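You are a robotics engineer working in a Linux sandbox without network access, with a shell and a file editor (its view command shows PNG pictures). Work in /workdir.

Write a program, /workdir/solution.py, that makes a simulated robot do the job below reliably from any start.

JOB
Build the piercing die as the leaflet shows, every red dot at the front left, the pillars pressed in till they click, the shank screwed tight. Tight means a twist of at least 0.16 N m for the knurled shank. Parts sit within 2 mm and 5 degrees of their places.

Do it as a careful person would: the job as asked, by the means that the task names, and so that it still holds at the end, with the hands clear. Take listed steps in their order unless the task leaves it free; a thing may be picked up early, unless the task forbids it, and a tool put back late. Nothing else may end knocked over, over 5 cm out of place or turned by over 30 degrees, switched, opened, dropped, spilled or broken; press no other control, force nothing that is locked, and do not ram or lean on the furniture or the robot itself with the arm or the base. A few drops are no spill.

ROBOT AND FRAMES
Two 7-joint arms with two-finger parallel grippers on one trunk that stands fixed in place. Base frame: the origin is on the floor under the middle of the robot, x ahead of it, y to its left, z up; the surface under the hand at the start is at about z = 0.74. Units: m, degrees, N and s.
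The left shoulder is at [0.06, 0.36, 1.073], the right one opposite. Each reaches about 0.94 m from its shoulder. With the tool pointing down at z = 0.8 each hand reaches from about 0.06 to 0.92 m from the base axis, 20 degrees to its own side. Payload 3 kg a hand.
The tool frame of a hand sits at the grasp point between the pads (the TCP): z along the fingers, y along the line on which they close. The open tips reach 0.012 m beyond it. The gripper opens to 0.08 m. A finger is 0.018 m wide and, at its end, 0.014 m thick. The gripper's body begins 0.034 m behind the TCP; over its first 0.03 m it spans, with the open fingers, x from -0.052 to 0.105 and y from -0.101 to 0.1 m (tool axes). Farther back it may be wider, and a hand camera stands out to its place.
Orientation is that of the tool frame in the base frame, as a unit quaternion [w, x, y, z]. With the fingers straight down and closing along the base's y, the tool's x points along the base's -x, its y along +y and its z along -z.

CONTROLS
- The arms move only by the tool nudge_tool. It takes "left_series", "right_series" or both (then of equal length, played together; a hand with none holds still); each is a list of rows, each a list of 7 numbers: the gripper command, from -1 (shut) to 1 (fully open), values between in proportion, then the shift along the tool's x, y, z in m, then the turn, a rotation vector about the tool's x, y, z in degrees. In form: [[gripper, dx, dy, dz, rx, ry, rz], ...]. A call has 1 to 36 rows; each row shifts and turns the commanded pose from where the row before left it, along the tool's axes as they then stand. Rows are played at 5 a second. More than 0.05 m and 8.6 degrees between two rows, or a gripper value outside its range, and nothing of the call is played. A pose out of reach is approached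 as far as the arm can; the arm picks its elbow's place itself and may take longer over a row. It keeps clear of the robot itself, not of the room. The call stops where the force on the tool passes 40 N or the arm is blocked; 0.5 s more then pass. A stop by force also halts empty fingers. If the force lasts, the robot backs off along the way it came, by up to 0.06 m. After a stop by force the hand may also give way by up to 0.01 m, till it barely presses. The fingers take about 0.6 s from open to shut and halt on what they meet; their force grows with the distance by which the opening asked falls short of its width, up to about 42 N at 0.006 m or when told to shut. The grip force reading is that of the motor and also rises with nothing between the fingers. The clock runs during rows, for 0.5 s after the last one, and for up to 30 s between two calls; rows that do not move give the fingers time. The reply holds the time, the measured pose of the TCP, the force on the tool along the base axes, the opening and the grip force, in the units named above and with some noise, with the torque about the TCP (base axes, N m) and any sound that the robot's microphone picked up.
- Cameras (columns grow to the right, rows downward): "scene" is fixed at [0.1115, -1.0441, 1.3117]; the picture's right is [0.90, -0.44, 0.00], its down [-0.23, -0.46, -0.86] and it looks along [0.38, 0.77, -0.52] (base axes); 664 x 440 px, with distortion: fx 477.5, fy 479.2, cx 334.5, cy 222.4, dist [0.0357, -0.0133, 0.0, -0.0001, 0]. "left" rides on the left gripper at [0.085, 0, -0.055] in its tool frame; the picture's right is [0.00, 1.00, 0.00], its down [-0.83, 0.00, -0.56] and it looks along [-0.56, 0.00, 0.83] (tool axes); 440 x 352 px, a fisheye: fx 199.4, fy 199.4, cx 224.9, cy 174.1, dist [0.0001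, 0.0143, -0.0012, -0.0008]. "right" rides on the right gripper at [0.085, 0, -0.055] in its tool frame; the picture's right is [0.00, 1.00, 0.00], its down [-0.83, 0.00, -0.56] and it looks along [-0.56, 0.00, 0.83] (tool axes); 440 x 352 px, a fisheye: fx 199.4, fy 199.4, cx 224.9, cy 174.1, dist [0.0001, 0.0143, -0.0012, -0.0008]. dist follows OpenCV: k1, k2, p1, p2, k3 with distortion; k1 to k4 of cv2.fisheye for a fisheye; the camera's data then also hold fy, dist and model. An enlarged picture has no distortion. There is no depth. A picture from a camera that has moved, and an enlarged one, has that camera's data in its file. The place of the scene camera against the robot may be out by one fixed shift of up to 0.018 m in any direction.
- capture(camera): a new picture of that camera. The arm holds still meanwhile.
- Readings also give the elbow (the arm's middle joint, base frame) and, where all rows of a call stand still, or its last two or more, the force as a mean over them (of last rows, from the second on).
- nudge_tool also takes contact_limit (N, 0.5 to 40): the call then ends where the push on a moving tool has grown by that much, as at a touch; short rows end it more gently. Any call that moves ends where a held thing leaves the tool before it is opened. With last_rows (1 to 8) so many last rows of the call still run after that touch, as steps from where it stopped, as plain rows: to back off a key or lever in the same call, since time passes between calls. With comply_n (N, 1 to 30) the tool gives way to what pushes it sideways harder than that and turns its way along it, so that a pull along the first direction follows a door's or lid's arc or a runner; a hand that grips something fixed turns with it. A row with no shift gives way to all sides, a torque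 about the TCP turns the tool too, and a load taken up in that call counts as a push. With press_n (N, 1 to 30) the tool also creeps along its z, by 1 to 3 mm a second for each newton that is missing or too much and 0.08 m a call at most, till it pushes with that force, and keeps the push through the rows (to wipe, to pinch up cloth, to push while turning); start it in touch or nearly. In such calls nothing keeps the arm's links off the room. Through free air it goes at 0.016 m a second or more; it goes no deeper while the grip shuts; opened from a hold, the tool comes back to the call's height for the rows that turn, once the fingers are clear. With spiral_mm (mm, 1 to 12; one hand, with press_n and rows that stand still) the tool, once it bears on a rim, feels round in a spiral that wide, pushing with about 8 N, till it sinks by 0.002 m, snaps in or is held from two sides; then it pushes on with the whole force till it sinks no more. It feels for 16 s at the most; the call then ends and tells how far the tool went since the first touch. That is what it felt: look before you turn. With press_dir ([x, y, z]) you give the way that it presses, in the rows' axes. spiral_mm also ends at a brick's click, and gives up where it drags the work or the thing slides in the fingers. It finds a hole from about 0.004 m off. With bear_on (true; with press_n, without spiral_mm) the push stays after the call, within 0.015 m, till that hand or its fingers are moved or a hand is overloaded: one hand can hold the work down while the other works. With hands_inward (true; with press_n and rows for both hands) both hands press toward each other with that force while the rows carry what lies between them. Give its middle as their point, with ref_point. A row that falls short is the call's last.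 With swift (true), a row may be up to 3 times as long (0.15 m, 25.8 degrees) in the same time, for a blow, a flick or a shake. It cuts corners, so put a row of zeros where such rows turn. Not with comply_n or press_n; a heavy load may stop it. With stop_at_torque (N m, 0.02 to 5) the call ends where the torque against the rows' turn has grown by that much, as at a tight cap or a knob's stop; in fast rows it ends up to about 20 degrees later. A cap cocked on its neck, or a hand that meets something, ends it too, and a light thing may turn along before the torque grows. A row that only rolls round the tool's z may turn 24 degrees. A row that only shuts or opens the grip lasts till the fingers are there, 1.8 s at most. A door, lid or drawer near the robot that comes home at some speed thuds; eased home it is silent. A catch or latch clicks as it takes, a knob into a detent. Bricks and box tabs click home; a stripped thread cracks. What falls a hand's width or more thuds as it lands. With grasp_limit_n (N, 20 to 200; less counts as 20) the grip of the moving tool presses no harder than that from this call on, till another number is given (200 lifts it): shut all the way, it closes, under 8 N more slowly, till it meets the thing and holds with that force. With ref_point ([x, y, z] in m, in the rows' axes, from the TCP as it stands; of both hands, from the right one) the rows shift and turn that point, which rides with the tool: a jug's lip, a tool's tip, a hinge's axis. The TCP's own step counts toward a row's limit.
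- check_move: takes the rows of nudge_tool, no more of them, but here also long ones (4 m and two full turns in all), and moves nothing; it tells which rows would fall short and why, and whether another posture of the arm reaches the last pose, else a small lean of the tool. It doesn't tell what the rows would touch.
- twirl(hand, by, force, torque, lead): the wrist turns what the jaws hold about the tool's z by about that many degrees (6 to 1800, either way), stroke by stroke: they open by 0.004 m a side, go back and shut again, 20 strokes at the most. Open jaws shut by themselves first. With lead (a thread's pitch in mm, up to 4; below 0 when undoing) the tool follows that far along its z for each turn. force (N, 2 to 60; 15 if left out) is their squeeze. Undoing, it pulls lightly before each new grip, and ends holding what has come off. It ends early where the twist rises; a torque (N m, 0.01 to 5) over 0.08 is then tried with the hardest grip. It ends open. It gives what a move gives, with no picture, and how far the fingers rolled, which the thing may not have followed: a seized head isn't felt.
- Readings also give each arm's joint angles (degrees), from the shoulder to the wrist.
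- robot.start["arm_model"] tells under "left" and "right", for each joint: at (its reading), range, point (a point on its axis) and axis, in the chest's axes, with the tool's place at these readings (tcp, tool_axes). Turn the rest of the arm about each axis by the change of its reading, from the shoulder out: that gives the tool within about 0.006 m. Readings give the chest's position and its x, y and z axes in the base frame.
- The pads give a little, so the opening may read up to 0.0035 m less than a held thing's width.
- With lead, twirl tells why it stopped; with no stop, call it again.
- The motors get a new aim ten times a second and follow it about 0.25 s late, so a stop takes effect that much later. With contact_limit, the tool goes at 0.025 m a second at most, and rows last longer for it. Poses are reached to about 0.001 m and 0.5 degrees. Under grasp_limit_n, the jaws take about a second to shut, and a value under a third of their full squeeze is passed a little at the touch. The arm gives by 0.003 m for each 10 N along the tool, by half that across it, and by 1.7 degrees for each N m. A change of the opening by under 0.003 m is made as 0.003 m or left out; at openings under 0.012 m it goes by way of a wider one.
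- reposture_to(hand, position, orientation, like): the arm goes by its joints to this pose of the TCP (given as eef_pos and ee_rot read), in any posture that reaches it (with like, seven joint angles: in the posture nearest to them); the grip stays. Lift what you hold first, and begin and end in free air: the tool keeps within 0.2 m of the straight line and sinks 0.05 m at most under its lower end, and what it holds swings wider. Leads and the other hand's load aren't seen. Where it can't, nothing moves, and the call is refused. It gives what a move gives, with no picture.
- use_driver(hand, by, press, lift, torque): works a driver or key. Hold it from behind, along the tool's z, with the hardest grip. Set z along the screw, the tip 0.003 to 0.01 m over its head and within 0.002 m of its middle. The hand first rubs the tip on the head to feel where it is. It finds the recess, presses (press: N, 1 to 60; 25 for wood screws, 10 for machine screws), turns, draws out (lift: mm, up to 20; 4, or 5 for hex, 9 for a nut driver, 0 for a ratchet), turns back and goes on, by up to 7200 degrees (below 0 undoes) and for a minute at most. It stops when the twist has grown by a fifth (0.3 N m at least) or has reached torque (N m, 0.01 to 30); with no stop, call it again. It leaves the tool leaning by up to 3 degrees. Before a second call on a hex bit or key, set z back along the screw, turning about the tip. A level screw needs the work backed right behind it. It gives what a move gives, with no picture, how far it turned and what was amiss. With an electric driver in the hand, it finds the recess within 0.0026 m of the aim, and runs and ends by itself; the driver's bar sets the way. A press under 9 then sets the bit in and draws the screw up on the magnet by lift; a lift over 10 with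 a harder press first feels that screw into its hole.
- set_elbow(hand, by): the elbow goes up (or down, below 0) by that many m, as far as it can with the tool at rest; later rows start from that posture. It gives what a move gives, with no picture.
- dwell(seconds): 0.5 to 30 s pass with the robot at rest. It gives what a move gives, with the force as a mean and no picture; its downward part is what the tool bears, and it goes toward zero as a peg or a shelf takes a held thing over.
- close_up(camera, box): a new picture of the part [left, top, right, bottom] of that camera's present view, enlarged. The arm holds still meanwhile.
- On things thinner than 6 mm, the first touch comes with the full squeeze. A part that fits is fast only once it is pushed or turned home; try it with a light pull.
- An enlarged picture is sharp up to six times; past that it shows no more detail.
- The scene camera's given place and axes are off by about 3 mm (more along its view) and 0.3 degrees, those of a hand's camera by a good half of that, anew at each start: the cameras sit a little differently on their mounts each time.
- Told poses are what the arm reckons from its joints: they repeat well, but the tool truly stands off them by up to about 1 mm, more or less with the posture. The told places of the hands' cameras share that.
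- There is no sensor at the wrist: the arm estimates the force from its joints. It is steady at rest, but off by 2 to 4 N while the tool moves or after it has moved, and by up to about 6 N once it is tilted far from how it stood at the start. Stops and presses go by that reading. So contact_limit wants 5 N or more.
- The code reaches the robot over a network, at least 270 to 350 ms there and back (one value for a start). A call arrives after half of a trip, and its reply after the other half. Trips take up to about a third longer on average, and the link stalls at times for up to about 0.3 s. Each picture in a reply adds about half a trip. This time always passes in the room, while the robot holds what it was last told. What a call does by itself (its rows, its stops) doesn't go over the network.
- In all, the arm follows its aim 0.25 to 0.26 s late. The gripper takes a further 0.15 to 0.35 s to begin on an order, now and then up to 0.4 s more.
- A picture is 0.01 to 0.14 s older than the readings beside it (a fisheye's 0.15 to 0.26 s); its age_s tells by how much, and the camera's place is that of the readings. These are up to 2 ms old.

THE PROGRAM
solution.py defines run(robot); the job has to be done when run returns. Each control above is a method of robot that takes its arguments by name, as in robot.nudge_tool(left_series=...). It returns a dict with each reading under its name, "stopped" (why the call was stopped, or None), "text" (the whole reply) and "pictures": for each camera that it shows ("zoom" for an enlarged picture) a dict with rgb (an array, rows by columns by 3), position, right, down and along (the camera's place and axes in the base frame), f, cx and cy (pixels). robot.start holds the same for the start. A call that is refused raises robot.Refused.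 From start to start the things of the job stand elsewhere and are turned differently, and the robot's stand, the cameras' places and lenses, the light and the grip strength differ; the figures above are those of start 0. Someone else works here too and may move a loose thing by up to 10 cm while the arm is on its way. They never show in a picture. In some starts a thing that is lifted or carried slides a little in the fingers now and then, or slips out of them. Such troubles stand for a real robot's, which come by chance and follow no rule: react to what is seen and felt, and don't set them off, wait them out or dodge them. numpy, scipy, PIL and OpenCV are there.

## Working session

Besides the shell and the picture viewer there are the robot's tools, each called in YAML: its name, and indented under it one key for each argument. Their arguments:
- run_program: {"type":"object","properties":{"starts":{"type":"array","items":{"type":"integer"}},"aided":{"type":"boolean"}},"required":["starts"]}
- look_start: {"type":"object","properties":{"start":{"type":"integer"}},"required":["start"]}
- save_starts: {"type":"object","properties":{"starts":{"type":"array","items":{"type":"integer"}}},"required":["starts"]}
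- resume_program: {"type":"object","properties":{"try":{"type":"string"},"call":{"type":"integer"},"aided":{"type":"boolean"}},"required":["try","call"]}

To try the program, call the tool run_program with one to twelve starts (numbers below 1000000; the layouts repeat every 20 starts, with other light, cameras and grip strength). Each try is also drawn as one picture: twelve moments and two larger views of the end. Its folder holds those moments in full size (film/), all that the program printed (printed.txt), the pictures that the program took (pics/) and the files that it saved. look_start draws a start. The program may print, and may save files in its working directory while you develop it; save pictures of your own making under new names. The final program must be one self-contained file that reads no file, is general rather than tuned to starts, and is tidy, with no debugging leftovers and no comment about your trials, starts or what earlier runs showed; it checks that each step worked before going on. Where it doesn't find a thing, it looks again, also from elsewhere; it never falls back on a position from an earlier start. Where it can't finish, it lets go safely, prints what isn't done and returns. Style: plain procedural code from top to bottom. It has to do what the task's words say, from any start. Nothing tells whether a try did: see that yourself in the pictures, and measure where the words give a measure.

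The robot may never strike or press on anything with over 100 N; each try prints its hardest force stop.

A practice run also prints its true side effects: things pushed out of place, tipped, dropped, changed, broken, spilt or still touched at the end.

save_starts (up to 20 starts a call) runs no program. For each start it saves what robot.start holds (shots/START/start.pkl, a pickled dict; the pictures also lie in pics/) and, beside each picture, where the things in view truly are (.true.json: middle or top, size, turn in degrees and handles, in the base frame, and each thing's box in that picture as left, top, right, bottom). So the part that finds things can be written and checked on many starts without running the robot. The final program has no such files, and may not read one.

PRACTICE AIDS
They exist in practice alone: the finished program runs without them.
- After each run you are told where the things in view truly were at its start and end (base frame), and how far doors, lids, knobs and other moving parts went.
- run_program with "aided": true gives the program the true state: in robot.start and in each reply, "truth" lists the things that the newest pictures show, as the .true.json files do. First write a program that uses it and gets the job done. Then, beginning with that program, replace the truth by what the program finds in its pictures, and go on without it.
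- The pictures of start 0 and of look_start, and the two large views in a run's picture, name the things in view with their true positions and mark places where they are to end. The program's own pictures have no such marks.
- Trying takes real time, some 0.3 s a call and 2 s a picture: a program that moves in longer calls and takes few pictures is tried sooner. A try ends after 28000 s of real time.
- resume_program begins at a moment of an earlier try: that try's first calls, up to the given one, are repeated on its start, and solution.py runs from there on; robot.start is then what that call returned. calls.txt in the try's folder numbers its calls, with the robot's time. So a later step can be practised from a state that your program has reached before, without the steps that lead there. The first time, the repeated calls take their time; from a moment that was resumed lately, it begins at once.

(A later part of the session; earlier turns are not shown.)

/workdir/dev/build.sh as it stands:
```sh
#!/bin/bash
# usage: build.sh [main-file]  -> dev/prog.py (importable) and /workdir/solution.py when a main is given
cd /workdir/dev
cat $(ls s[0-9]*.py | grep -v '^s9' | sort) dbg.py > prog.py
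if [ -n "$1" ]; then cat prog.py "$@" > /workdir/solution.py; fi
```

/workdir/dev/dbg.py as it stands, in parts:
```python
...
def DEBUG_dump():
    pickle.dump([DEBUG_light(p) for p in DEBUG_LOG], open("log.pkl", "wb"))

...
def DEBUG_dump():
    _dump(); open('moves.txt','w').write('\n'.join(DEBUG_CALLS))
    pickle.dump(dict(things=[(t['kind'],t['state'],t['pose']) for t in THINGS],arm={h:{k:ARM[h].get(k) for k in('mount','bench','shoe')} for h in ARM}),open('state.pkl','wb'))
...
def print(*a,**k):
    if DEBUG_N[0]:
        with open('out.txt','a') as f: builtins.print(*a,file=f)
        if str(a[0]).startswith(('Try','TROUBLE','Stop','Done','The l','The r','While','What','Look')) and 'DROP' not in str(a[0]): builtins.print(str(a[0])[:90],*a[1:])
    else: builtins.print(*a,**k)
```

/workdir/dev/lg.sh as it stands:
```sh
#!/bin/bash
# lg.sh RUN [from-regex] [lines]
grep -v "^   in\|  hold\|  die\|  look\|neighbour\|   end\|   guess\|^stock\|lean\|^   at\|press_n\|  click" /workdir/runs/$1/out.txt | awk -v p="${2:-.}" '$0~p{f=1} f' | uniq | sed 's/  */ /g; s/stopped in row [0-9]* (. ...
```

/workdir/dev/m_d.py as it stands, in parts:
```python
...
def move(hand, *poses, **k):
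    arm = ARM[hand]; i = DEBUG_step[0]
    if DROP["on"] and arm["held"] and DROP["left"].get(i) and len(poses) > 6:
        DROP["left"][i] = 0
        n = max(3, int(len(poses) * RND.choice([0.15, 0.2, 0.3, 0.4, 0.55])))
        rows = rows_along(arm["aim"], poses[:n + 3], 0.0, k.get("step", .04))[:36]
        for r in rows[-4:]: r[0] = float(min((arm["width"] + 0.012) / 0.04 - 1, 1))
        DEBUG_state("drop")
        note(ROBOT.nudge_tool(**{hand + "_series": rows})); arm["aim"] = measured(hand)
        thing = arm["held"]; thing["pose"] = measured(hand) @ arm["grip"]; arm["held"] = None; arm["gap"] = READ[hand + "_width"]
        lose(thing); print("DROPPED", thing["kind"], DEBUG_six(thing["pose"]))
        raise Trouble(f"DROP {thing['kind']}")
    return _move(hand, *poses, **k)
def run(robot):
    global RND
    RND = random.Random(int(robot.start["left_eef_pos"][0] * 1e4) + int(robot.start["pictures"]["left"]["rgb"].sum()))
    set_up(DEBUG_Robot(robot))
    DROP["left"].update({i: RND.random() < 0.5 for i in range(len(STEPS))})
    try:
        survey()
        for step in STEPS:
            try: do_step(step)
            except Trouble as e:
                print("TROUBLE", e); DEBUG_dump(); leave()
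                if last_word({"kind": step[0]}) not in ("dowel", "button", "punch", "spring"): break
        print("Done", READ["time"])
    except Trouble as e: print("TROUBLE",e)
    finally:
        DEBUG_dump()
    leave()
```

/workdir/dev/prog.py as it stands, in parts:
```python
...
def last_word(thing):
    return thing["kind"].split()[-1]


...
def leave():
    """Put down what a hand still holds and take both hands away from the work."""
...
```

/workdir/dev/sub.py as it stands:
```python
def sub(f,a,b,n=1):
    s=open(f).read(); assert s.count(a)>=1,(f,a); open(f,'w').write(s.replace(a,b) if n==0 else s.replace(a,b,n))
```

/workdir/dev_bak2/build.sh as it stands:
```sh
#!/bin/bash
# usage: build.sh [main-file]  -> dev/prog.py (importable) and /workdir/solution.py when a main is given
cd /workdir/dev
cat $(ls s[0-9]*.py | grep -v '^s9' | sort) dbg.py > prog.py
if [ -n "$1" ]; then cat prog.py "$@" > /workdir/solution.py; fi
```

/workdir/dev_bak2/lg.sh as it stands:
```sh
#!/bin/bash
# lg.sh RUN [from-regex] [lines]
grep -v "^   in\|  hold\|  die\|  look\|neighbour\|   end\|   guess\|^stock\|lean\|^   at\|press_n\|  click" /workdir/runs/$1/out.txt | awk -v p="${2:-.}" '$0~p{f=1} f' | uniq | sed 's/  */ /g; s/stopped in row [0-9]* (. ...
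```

run_program:
  starts: [302,304,309,311,313,317,319]

```text
start 302: the program ran to its end; ended at 1479 s after 728 calls; force stops 0; side effects: none; picture: runs/027_start302/film.png
truly, at the start (base frame, m): dowel middle [0.615, 0.063, 0.775], turned -90.0 degrees; stop collar middle [0.499, -0.028, 0.755], turned 47.0 degrees; pillar spring middle [0.485, -0.665, 0.756], turned -176.0 degrees; dowel middle [0.615, 0.017, 0.775], turned -90.0 degrees; stop collar middle [0.555, -0.026, 0.755], turned 80.0 degrees; pillar spring middle [0.748, -0.453, 0.756], turned -142.0 degrees; small die button middle [0.722, -0.195, 0.753], turned 33.0 degrees; small punch middle [0.432, -0.23, 0.768], turned 118.0 degrees; medium die button middle [0.384, -0.177, 0.753], turned -134.0 degrees; medium punch middle [0.476, -0.25, 0.768], turned -76.0 degrees; large die button middle [0.427, 0.037, 0.753], turned 87.0 degrees; large punch middle [0.68, -0.247, 0.768], turned -153.0 degrees; die block middle [0.733, 0.096, 0.748], turned 151.0 degrees; stripper plate middle [0.518, 0.313, 0.744], turned 85.0 degrees; punch plate middle [0.402, -0.492, 0.745], turned -63.0 degrees; upper die shoe middle [0.528, -0.434, 0.756], turned -83.0 degrees
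truly, at the end (base frame, m): dowel middle [0.586, -0.236, 0.766], turned -14.0 degrees; stop collar middle [0.575, -0.114, 0.779], turned 76.0 degrees; pillar spring middle [0.575, -0.114, 0.818], turned -115.0 degrees; dowel middle [0.56, -0.146, 0.766], turned -89.0 degrees; stop collar middle [0.575, -0.266, 0.779], turned 34.0 degrees; pillar spring middle [0.574, -0.266, 0.818], turned -143.0 degrees; small die button middle [0.575, -0.166, 0.777], turned 32.0 degrees; small punch middle [0.575, -0.166, 0.826], turned 148.0 degrees; medium die button middle [0.575, -0.19, 0.777], turned -164.0 degrees; medium punch middle [0.575, -0.19, 0.826], turned -2.0 degrees; large die button middle [0.575, -0.215, 0.777], turned 132.0 degrees; large punch middle [0.575, -0.215, 0.826], turned 146.0 degrees; die block middle [0.575, -0.19, 0.772], turned -90.0 degrees; stripper plate middle [0.575, -0.19, 0.798], turned -90.0 degrees; punch plate middle [0.575, -0.19, 0.839], turned -90.0 degrees; upper die shoe middle [0.575, -0.19, 0.86], turned -90.0 degrees
Trying again, as the stripper plate is not where it was.
Done 1470.3

start 304: the program ran to its end; ended at 1483 s after 709 calls; force stops 0; side effects: none; picture: runs/027_start304/film.png
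truly, at the start (base frame, m): dowel middle [0.665, 0.113, 0.775], turned -90.0 degrees; stop collar middle [0.742, -0.088, 0.755], turned -105.0 degrees; pillar spring middle [0.63, -0.569, 0.756], turned 177.0 degrees; dowel middle [0.665, 0.067, 0.775], turned -90.0 degrees; stop collar middle [0.72, 0.279, 0.755], turned 29.0 degrees; pillar spring middle [0.636, -0.635, 0.756], turned 170.0 degrees; small die button middle [0.469, -0.107, 0.753], turned -35.0 degrees; small punch middle [0.61, -0.393, 0.768], turned 86.0 degrees; medium die button middle [0.76, -0.376, 0.753], turned 66.0 degrees; medium punch middle [0.652, -0.297, 0.768], turned 133.0 degrees; large die button middle [0.722, -0.295, 0.753], turned 86.0 degrees; large punch middle [0.737, -0.018, 0.768], turned 92.0 degrees; die block middle [0.483, 0.001, 0.748], turned -105.0 degrees; stripper plate middle [0.528, 0.198, 0.744], turned -84.0 degrees; punch plate middle [0.491, -0.299, 0.745], turned -83.0 degrees; upper die shoe middle [0.45, -0.552, 0.756], turned 98.0 degrees
truly, at the end (base frame, m): dowel middle [0.636, -0.186, 0.766], turned -15.0 degrees; stop collar middle [0.625, -0.064, 0.779], turned -120.0 degrees; pillar spring middle [0.625, -0.216, 0.818], turned 178.0 degrees; dowel middle [0.61, -0.096, 0.766], turned -90.0 degrees; stop collar middle [0.625, -0.216, 0.779], turned -16.0 degrees; pillar spring middle [0.625, -0.064, 0.818], turned -132.0 degrees; small die button middle [0.626, -0.116, 0.777], turned -36.0 degrees; small punch middle [0.625, -0.116, 0.825], turned 130.0 degrees; medium die button middle [0.626, -0.14, 0.777], turned 156.0 degrees; medium punch middle [0.626, -0.14, 0.825], turned 133.0 degrees; large die button middle [0.625, -0.165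, 0.777], turned 144.0 degrees; large punch middle [0.626, -0.165, 0.825], turned 122.0 degrees; die block middle [0.626, -0.14, 0.772], turned -90.0 degrees; stripper plate middle [0.625, -0.14, 0.798], turned -90.0 degrees; punch plate middle [0.625, -0.14, 0.839], turned -90.0 degrees; upper die shoe middle [0.625, -0.14, 0.86], turned -90.0 degrees
Done 1473.4

start 309: the program ran to its end; ended at 1566 s after 729 calls; force stops 0; side effects: none; picture: runs/027_start309/film.png
truly, at the start (base frame, m): dowel middle [0.515, 0.013, 0.775], turned -90.0 degrees; stop collar middle [0.637, 0.189, 0.755], turned 39.0 degrees; pillar spring middle [0.51, -0.743, 0.756], turned 174.0 degrees; dowel middle [0.515, -0.033, 0.775], turned -90.0 degrees; stop collar middle [0.366, -0.208, 0.755], turned 99.0 degrees; pillar spring middle [0.328, -0.683, 0.756], turned 107.0 degrees; small die button middle [0.364, -0.076, 0.753], turned 168.0 degrees; small punch middle [0.564, -0.226, 0.768], turned 59.0 degrees; medium die button middle [0.294, -0.261, 0.753], turned 31.0 degrees; medium punch middle [0.59, -0.455, 0.768], turned -39.0 degrees; large die button middle [0.56, -0.377, 0.753], turned -73.0 degrees; large punch middle [0.371, -0.322, 0.768], turned 75.0 degrees; die block middle [0.333, 0.03, 0.748], turned 110.0 degrees; stripper plate middle [0.357, 0.247, 0.744], turned 103.0 degrees; punch plate middle [0.313, -0.495, 0.745], turned -101.0 degrees; upper die shoe middle [0.407, -0.484, 0.756], turned -92.0 degrees
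truly, at the end (base frame, m): dowel middle [0.486, -0.286, 0.766], turned -15.0 degrees; stop collar middle [0.475, -0.164, 0.779], turned 9.0 degrees; dowel middle [0.46, -0.196, 0.766], turned -104.0 degrees; stop collar middle [0.475, -0.316, 0.779], turned 78.0 degrees; pillar spring middle [0.474, -0.316, 0.818], turned 152.0 degrees; small die button middle [0.476, -0.216, 0.777], turned 139.0 degrees; small punch middle [0.475, -0.216, 0.825], turned -73.0 degrees; medium punch middle [0.475, -0.24, 0.825], turned 66.0 degrees; large die button middle [0.476, -0.265, 0.777], turned 105.0 degrees; die block middle [0.476, -0.24, 0.772], turned -90.0 degrees; stripper plate middle [0.476, -0.24, 0.798], turned -90.0 degrees; punch plate middle [0.475, -0.24, 0.839], turned -90.0 degrees; upper die shoe middle [0.475, -0.24, 0.86], turned -90.0 degrees; guide pillar middle [0.475, -0.164, 0.811], turned -105.0 degrees; guide pillar middle [0.475, -0.316, 0.811], turned -135.0 degrees; knurled shank middle [0.475, -0.24, 0.892], turned -43.0 degrees
Trying again, as the collar is not where it was.
Done 1558.1

start 311: the program ran to its end; ended at 1501 s after 739 calls; force stops 0; side effects: none; picture: runs/027_start311/film.png
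truly, at the start (base frame, m): dowel middle [0.565, 0.113, 0.775], turned -90.0 degrees; stop collar middle [0.452, 0.053, 0.755], turned -72.0 degrees; pillar spring middle [0.74, -0.501, 0.756], turned -92.0 degrees; dowel middle [0.565, 0.067, 0.775], turned -90.0 degrees; stop collar middle [0.648, 0.097, 0.755], turned 23.0 degrees; pillar spring middle [0.376, -0.223, 0.756], turned -85.0 degrees; small die button middle [0.437, 0.009, 0.753], turned -8.0 degrees; small punch middle [0.637, -0.297, 0.768], turned -5.0 degrees; medium die button middle [0.643, -0.06, 0.753], turned 15.0 degrees; medium punch middle [0.416, -0.574, 0.768], turned -31.0 degrees; large die button middle [0.345, -0.104, 0.753], turned -177.0 degrees; large punch middle [0.478, -0.535, 0.768], turned 104.0 degrees; die block middle [0.669, 0.344, 0.748], turned -91.0 degrees; stripper plate middle [0.396, 0.259, 0.744], turned 71.0 degrees; punch plate middle [0.305, -0.379, 0.745], turned 92.0 degrees; upper die shoe middle [0.438, -0.364, 0.756], turned -92.0 degrees
truly, at the end (base frame, m): dowel middle [0.536, -0.186, 0.766], turned -16.0 degrees; stop collar middle [0.525, -0.064, 0.779], turned -87.0 degrees; pillar spring middle [0.525, -0.065, 0.818], turned -46.0 degrees; dowel middle [0.51, -0.096, 0.766], turned -106.0 degrees; stop collar middle [0.525, -0.216, 0.779], turned 7.0 degrees; pillar spring middle [0.526, -0.216, 0.818], turned -69.0 degrees; small die button middle [0.525, -0.116, 0.777], turned -24.0 degrees; small punch middle [0.525, -0.116, 0.825], turned 39.0 degrees; medium die button middle [0.525, -0.14, 0.777], turned 88.0 degrees; medium punch middle [0.526, -0.14, 0.825], turned 89.0 degrees; large die button middle [0.525, -0.165, 0.777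], turned -132.0 degrees; large punch middle [0.525, -0.165, 0.826], turned -137.0 degrees; die block middle [0.525, -0.14, 0.772], turned -90.0 degrees; stripper plate middle [0.525, -0.14, 0.798], turned -90.0 degrees; punch plate middle [0.525, -0.14, 0.839], turned -90.0 degrees; upper die shoe middle [0.525, -0.14, 0.86], turned -90.0 degrees
Trying again, as the medium button is not where it was.
Done 1491.8

start 313: the program ran to its end; ended at 2045 s after 912 calls; force stops 0; side effects: none; picture: runs/027_start313/film.png
truly, at the start (base frame, m): dowel middle [0.565, -0.037, 0.775], turned -90.0 degrees; stop collar middle [0.654, 0.105, 0.755], turned -12.0 degrees; pillar spring middle [0.655, -0.518, 0.756], turned -122.0 degrees; dowel middle [0.565, -0.083, 0.775], turned -90.0 degrees; stop collar middle [0.493, 0.131, 0.755], turned -146.0 degrees; pillar spring middle [0.31, -0.418, 0.756], turned 91.0 degrees; small die button middle [0.428, -0.312, 0.753], turned -47.0 degrees; small punch middle [0.536, -0.749, 0.768], turned -132.0 degrees; medium die button middle [0.412, -0.391, 0.753], turned 40.0 degrees; medium punch middle [0.645, -0.369, 0.768], turned 141.0 degrees; large die button middle [0.655, -0.031, 0.753], turned 17.0 degrees; large punch middle [0.395, -0.754, 0.768], turned -53.0 degrees; die block middle [0.37, 0.165, 0.748], turned 158.0 degrees; stripper plate middle [0.412, -0.05, 0.744], turned 100.0 degrees; punch plate middle [0.363, -0.561, 0.745], turned -97.0 degrees; upper die shoe middle [0.483, -0.547, 0.756], turned -83.0 degrees
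truly, at the end (base frame, m): dowel middle [0.536, -0.336, 0.766], turned -31.0 degrees; stop collar middle [0.525, -0.366, 0.779], turned -56.0 degrees; pillar spring middle [0.525, -0.215, 0.818], turned -90.0 degrees; dowel middle [0.51, -0.246, 0.766], turned -95.0 degrees; stop collar middle [0.525, -0.214, 0.779], turned 170.0 degrees; pillar spring middle [0.524, -0.366, 0.818], turned 105.0 degrees; small die button middle [0.524, -0.266, 0.777], turned -46.0 degrees; small punch middle [0.526, -0.266, 0.825], turned -42.0 degrees; medium die button middle [0.524, -0.29, 0.777], turned -45.0 degrees; medium punch middle [0.525, -0.29, 0.825], turned -34.0 degrees; large die button middle [0.524, -0.315, 0.777], turned 97.0 degrees; large punch middle [0.525, -0.315, 0.825], turned 82.0 degrees; die block middle [0.524, -0.29, 0.772], turned -90.0 degrees; stripper plate middle [0.525, -0.29, 0.798], turned -90.0 degrees; punch plate middle [0.525, -0.29, 0.839], turned -90.0 degrees; upper die shoe middle [0.525, -0.29, 0.86], turned -90.0 degrees
Trying again, as the dowel slipped out of the right hand.
Trying again, as the medium button slipped out of the right hand.
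Trying again, as the punch plate slipped out of the right hand.
Trying again, as the punch plate slipped out of the right hand.
Trying again, as the medium punch slipped out of the right hand.
Done 2036.5

start 317: the program ran to its end; ended at 2039 s after 900 calls; force stops 0; side effects: none; picture: runs/027_start317/film.png
truly, at the start (base frame, m): dowel middle [0.615, 0.163, 0.775], turned -90.0 degrees; stop collar middle [0.692, 0.203, 0.755], turned 145.0 degrees; pillar spring middle [0.685, -0.565, 0.756], turned 67.0 degrees; dowel middle [0.615, 0.117, 0.775], turned -90.0 degrees; stop collar middle [0.753, 0.338, 0.755], turned 22.0 degrees; pillar spring middle [0.762, -0.433, 0.756], turned -140.0 degrees; small die button middle [0.716, 0.074, 0.753], turned 93.0 degrees; small punch middle [0.669, -0.18, 0.768], turned 129.0 degrees; medium die button middle [0.374, -0.022, 0.753], turned -29.0 degrees; medium punch middle [0.696, -0.233, 0.768], turned -92.0 degrees; large die button middle [0.482, -0.004, 0.753], turned 111.0 degrees; large punch middle [0.687, -0.442, 0.768], turned 25.0 degrees; die block middle [0.526, 0.099, 0.748], turned 47.0 degrees; stripper plate middle [0.528, 0.278, 0.744], turned -93.0 degrees; punch plate middle [0.442, -0.284, 0.745], turned 171.0 degrees; upper die shoe middle [0.461, -0.581, 0.756], turned 53.0 degrees
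truly, at the end (base frame, m): dowel middle [0.586, -0.136, 0.766], turned 0.0 degrees; pillar spring middle [0.574, -0.166, 0.818], turned 110.0 degrees; dowel middle [0.56, -0.046, 0.766], turned -100.0 degrees; stop collar middle [0.575, -0.166, 0.779], turned -24.0 degrees; pillar spring middle [0.574, -0.014, 0.818], turned -110.0 degrees; small die button middle [0.575, -0.067, 0.777], turned 123.0 degrees; small punch middle [0.575, -0.066, 0.826], turned 39.0 degrees; medium die button middle [0.575, -0.091, 0.777], turned 15.0 degrees; medium punch middle [0.575, -0.09, 0.826], turned -17.0 degrees; large die button middle [0.575, -0.115, 0.777], turned -174.0 degrees; large punch middle [0.575, -0.115, 0.826], turned 128.0 degrees; die block middle [0.575, -0.091, 0.772], turned -90.0 degrees; stripper plate middle [0.575, -0.09, 0.798], turned -90.0 degrees; punch plate middle [0.575, -0.09, 0.839], turned -90.0 degrees; upper die shoe middle [0.575, -0.09, 0.86], turned -90.0 degrees; guide pillar middle [0.575, -0.014, 0.811], turned -106.0 degrees
Trying again, as the small button is not where it was.
Trying again, as the pillar is not in its place.
Trying again, as the pillar slipped out of the right hand.
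Trying again, as the punch plate slipped out of the right hand.
Trying again, as the shank slipped out of the right hand.
Done 2029.4

start 319: the program ran to its end; ended at 1540 s after 725 calls; force stops 1, the hardest at 40 N; side effects: none; picture: runs/027_start319/film.png
truly, at the start (base frame, m): dowel middle [0.515, 0.013, 0.775], turned -90.0 degrees; stop collar middle [0.583, -0.078, 0.755], turned -28.0 degrees; pillar spring middle [0.632, -0.693, 0.756], turned -140.0 degrees; dowel middle [0.515, -0.033, 0.775], turned -90.0 degrees; stop collar middle [0.548, 0.252, 0.755], turned 174.0 degrees; pillar spring middle [0.502, -0.693, 0.756], turned -138.0 degrees; small die button middle [0.429, -0.098, 0.753], turned 175.0 degrees; small punch middle [0.582, -0.321, 0.768], turned 88.0 degrees; medium die button middle [0.263, -0.582, 0.753], turned -154.0 degrees; medium punch middle [0.616, -0.529, 0.768], turned 172.0 degrees; large die button middle [0.277, -0.097, 0.753], turned -48.0 degrees; large punch middle [0.306, -0.188, 0.768], turned 94.0 degrees; die block middle [0.594, -0.204, 0.748], turned -98.0 degrees; stripper plate middle [0.399, 0.057, 0.744], turned -57.0 degrees; punch plate middle [0.315, -0.439, 0.745], turned -89.0 degrees; upper die shoe middle [0.411, -0.496, 0.756], turned -104.0 degrees
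truly, at the end (base frame, m): dowel middle [0.486, -0.286, 0.766], turned -15.0 degrees; stop collar middle [0.476, -0.164, 0.779], turned -27.0 degrees; pillar spring middle [0.474, -0.163, 0.818], turned -78.0 degrees; dowel middle [0.46, -0.196, 0.766], turned -105.0 degrees; stop collar middle [0.476, -0.315, 0.779], turned -51.0 degrees; pillar spring middle [0.475, -0.316, 0.818], turned -93.0 degrees; small die button middle [0.475, -0.216, 0.777], turned 147.0 degrees; small punch middle [0.475, -0.216, 0.825], turned -2.0 degrees; medium punch middle [0.475, -0.24, 0.825], turned -82.0 degrees; large punch middle [0.475, -0.265, 0.825], turned 62.0 degrees; die block middle [0.475, -0.239, 0.772], turned -90.0 degrees; stripper plate middle [0.475, -0.239, 0.798], turned -90.0 degrees; punch plate middle [0.475, -0.24, 0.839], turned -90.0 degrees; upper die shoe middle [0.475, -0.24, 0.86], turned -90.0 degrees; guide pillar middle [0.475, -0.316, 0.811], turned -125.0 degrees; guide pillar middle [0.475, -0.164, 0.811], turned -105.0 degrees
Trying again, as the small button is not where it was.
Done 1531.9
```

```bash
cd /workdir/dev; for r in ../runs/027_*; do echo "$(basename $r) $(grep twirl $r/out.txt | tail -1 | cut -c1-200) | $(grep -c 'click True' $r/out.txt) | $(grep 'after shank' $r/out.txt | tail -1)"; done; ./lg.sh 027_start317 "take pillar" 32; grep -B12 -A8 "force on the tool\|F passed\|40 N" ../runs/027_start319/out.txt | cut -c1-200 | head -50
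```

```text
027_start302   twirl : 0.1 | fingers rolled: 415.0 | strokes: 5 | stopped: the twist at the wrist rose to the torque asked for [ 574.18 -189.5   902.58] [ 1.1  0.5 -0.2] | 2 |   after shank 0.63 [ 0.33 -0.17 -0.73]
027_start304   twirl : 0.1 | fingers rolled: 419.0 | strokes: 5 | stopped: the twist at the wrist rose to the torque asked for [ 625.4  -141.2   903.77] [0.2 0.9 0.6] | 2 |   after shank 0.57 [-0.24  0.52 -0.41]
027_start309   twirl : 0.0 | fingers rolled: 440.0 | strokes: 5 | stopped: the twist at the wrist rose to the torque asked for [ 474.16 -239.29  900.91] [ 1.3 -0.5 -0.7] | 2 |   after shank 0.64 [-0.46 -0.25  0.22]
027_start311   twirl : 0.1 | fingers rolled: 440.0 | strokes: 5 | stopped: the twist at the wrist rose to the torque asked for [ 524.51 -138.98  902.92] [0.7 0.6 0.9] | 2 |   after shank 0.55 [-0.43 -0.33  0.31]
027_start313   twirl : 0.1 | fingers rolled: 414.0 | strokes: 5 | stopped: the twist at the wrist rose to the torque asked for [ 525.28 -289.55  900.93] [-0.7 -1.2 -0.3] | 2 |   after shank 0.51 [-0.25 -0.58  0.42]
027_start317   twirl : 0.0 | fingers rolled: 441.0 | strokes: 5 | stopped: the twist at the wrist rose to the torque asked for [573.81 -90.49 902.36] [-3.1 -2.5  1.1] | 2 |   after shank 0.69 [ 0.24  0.1  -0.54]
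027_start319   twirl : 0.0 | stops so far: 1, the hardest at 40 N | fingers rolled: 425.0 | strokes: 5 | stopped: the twist at the wrist rose to the torque asked for [ 474.18 -239.96  900.98] [ 0.7 -0.5  1. ] | 2 |   after shank 0.66 [ 0.21 -0.1   0.04]
take pillar left cost 1.1 grip [ 0. 0. 112.] pitch -0 yaw -45 gap 36 t=643 pic 107
 reposture right [-39. -30. -0. 144. 0. 66. -39.] [-37. -30. -1. 144. -1. 66. -38.] [ 0.46 -0.34 -0.35 0.11 0. -0. ] 655.9 None
put ('pillar', -76, 0, 6, 24) left -30 0.0 673.2 111
 677.0 left {} err [ 0.7 0.8 -0.9] [ 0.2 0.1 -0. ] F [-0.8, 0.5, 0.6] w 0.0 q [ 15 29 22 107 -15 46 15]  the held thing left the tool; {}
 after pillar 0.09 [-0.65 -0.21 0.29]
Trying again, as the pillar is not in its place.
 inspect [575. -15. 811.] 0.14 715.0
 inspect [607. 51. 749.] 0.79 737.6
 search pillar 0.79 [563.86 87.74 749. 31.59 85.92 -31.59]
take pillar left cost 1.0 grip [ 0. 0. 112.] pitch -0 yaw -15 gap 36 t=738 pic 121
put ('pillar', -76, 0, 6, 24) left -30 0.0 769.1 125
 short: idth: 0.0268 | left_grip_force: 0.0 | right_eef_pos: [0.3625, -0.6007, 1.1012] | right_force: [-0.3, 0.2, -0.3] | right_mean force: [-0.25, 0.
 after pillar 0.54 [ 0.12 0.25 -0.91]
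drag pillar left [ 613.26 45.44 773. 73.51 -127.33 23.89] [ 0.0229 -0.0194 0. ] 808.1
 852.0 left {'contact_limit': 7} err [-0.4 -0.1 6.4] [-0. 0.2 -0.1] F [2.6, -1.7, 1.9] w 0.0 q [ 7 47 18 100 32 46 55]  F changed by as much as was as
 inspect [612. 46. 749.] 0.76 871.4
 search pillar 0.76 [566.71 83.76 749. 31.21 86.02 -31.21]
drag pillar left [616.58 42.08 770. 127.28 127.28 -0. ] [-0.023 0.0192 0. ] 871.4
 914.0 left {'contact_limit': 7} err [ 0.1 -0.7 6.3] [ 0.1 -0.2 0.2] F [1.1, -0.5, 1.4] w 0.0 q [ 9 45 22 104 -26 36 -44]  F changed by as much as was
 inspect [592. 63. 749.] 0.77 935.0
 search pillar 0.77 [545.83 101.11 749. 31.21 86.02 -31.21]
take pillar right cost 12.8 grip [-6.2 0. 25. ] pitch -80 yaw -40 gap 24 t=935 pic 143
hand over right [435.18 -70. 820. -94.15 94.15 49.01] [ 0. 0. 116. -180. 0. 0.] 972.2
 974.7 right {} err [119.5 145. -20.4] [ 62.8 26.2 105.7] F [0.0, 0.8, 1.1] w 0.0 q [ 22 43 22 102 -36 38 97]  the held thing left the tool; {'heard':
Trying again, as the pillar slipped out of the right hand.
 inspect [594. 61. 749.] 0.41 997.8
 inspect [587. 69. 749.] 0.77 1009.4
 search pillar 0.77 [539.25 106.06 749. 30.04 86.31 -30.04]
take pillar right cost 9.1 grip [-6.2 0. 25. ] pitch -80 yaw -38 gap 36 t=1009 pic 155
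hand over right [435.18 -70. 820. -94.15 94.15 49.01] [ 0. 0. 116. -180. 0. 0.] 1046.6
 slid? 0.23 0.46 [-1.19 0.02 1.17 0.08 9.5 0.32]
 reposture left [ 35. -13. -7. 148. 77. 46. -120.] [ 33. -13. -5. 147. 77. 47. -120.] [-0.39 -0. 0.31 0.26 0.27 0.08] 1060.7 None
   guess 0.13 0.28 [377.2 -59.7 750.2] [-1.    0.08 -0.01]
   guess 0.14 0.28 [377.2 -59.7 750.2] [-1.    0.08 -0.01]
   guess 0.13 0.27 [377.1 -60.3 749.1] [ 1.   -0.07 -0.01]
   guess 0.57 0.61 [383.6 -60.3 753.5] [-0.  0.  1.]
  inspect [382. -58. 747.] 0.65 367.1
  search small button 0.65 [383.64 -60.33 740.     0.     0.     0.01]
take small button right cost 0.6 grip [ 0.  0. 20.] pitch -0 yaw 45 gap 32 t=367 pic 77
  size [1.1, 0.08, 0.09]
  look 0.68 [-0.72 -0.48  0.17  0.    0.   -0.  ]
  neighbour stripper plate 0.56 [-1.88 -0.23]
  size [0.89, 0.16, 0.08]
  look 0.58 [-0.14  0.22  0.23  0.    0.   -0.  ]
      384.5 right {} err [ 0.6  0.  -0.1] [ 0.1 -0.3 -0. ] F [1.9, -0.1, 1.5] T [0.01, -0.21, 0.1] w 0.0132 q [ 29  24   9 145 -21  11  13] stopped in row 1 (right hand): F passed its limit at 40 N (t
  hold 0.51 [ 0.19 -0.15  0.01 -0.04  0.12 -0.  ] 0.0132
put ('small button', -24, 0, 24, 40) right 15 0.01 386.8 81
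  hold 0.65 [ 0.01  0.01  0.02 -0.06  0.06  0.  ] 0.0132
  die 0.72 [-0.05 -0.87  0.37  0.    0.   -0.34]
  hold 0.6 [ 0.01 -0.02  0.02 -0.03  0.03  0.  ] 0.0132
  die 0.68 [ 0.05 -0.87  0.49  0.    0.   -0.37]
   in 17.5 [0. 0. 0.] [ 0.1 -0.1 17.6]
   in 16.3 [ 0.1 -0.1  0. ] [-0.1 -0.1 16.5]
--
   in 14.7 [ 0.2 -0.6  0. ] [ 0.5  0.6 14.6]
   in 13.5 [ 0.  -0.5  0.1] [ 0.4  0.4 13.6]
   in 12.3 [ 0.  -0.8 -0.2] [ 0.3  0.2 12.6]
   in 11.1 [-0.6 -0.9  0. ] [ 0.4  0.2 11.3]
   in 5.1 [-0.4 -1.  -0.2] [0.2 0.2 6. ]
   in -0.9 [-1.7 -1.9  7.8] [0.4 0.4 2. ]
   in -0.9 [-1.5 -2.2  7.8] [0.8 0.6 2. ]
   in -0.9 [-0.9 -1.2  7.6] [1.2 0.8 2. ]
   in -0.9 [-0.9 -1.   7.5] [1.4 0.5 2. ]
   end -1.5 [-0.9 -1.2  7.4] [1.4 0.4 2. ]
      582.4 right {'press_n': 30, 'press_dir': [-0.0011869053982953603, 0.0013692787367598185, 0.9999983581643096]} err [0.8 0.5 2.2] [-0.1 -0.3  0.2] F [-6.4, -3.9, 28.5] T [0.2, 0.01, 0.16] w 0.0181
  click True [0.84 0.02 0.66]
  short: right_eef_pos: [0.4746, -0.1637, 0.8773] | right_force: [0.3, -0.6, 0.5] | right_mean force: [0.51, -0.67, 0.56] | right_torque: [-0.05, -0.14, 0.08] | right_width: 0.027 | right_grip_force: 
  after pillar 0.59 [ 0.26 -0.24  0.32]
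take pillar right cost 0.2 grip [  0.   0. 112.] pitch -0 yaw 45 gap 36 t=590 pic 117
  look 0.6 [ 0.48  2.27  0.19  0.    0.   -0.  ]
  neighbour stripper plate 0.71 [-1.22 -1.53]
  look 0.59 [-0.03 -0.21  0.01  0.    0.   -0.  ]
  hold 0.65 [ 0.11 -0.1  -0.2  -0.07  0.12 -0.  ] 0.0181
put ('pillar', 76, 0, 6, 24) right 0 0.0 607.2 121
  slid? 0.25 0.65 [-1.06 -0.01 13.34  0.23 -8.8   0.02]
--
   in 15.9 [ 0.4 -0.5  0.4] [ 0.4  0.1 16.1]
   in 14.7 [ 0.7 -0.9 -0.5] [-0.3 -0.  13.8]
   in 13.5 [ 0.4 -0.5 -0.8] [-0.2  0.1 13.1]
   in 12.3 [ 0.6 -0.2 -0.2] [-0.2  0.3 12. ]
   in 11.1 [ 0.8 -0.1 -0.4] [-0.4  0.1 10.9]
   in 5.1 [ 1.2 -0.1 -0.3] [-0.2  0.1  4.2]
```

View /workdir/runs/027_start317/film.png

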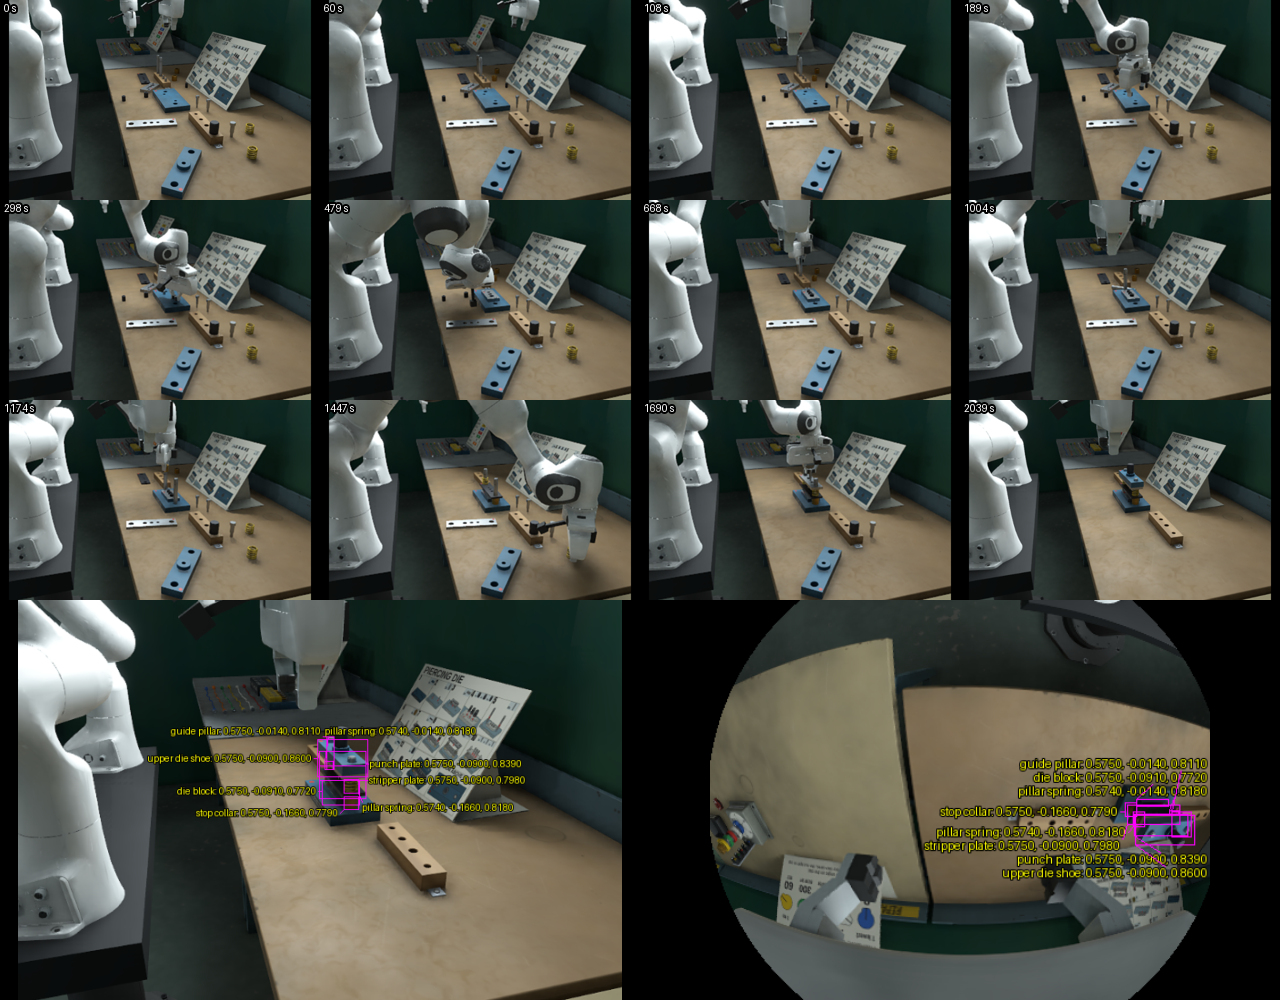

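```bash
cd /workdir/dev; grep -h "passed its limit" ../runs/027_start319/moves.txt | cut -c1-260; grep -il "crack" ../runs/02[47]*/out.txt; python3 - <<'E'
from sub import sub
sub('m_d.py','RND.random() < 0.5','RND.random() < 0.35')
sub('m_d.py','[0.15, 0.2, 0.3, 0.4, 0.55]','[0.15, 0.2, 0.3, 0.4, 0.55, 0.8]')
sub('m_d.py','''                print("TROUBLE", e); DEBUG_dump(); leave()
                if last_word({"kind": step[0]}) not in ("dowel", "button", "punch", "spring"): break''','''                print("TROUBLE", e); DEBUG_dump(); leave()
                if last_word({"kind": step[0]}) not in ("dowel", "button", "punch"): break''')
E
./build.sh m_d.py
```

```text
384.5 right {} err [ 0.6  0.  -0.1] [ 0.1 -0.3 -0. ] F [1.9, -0.1, 1.5] T [0.01, -0.21, 0.1] w 0.0132 q [ 29  24   9 145 -21  11  13] stopped in row 1 (right hand): F passed its limit at 40 N (t {}
```

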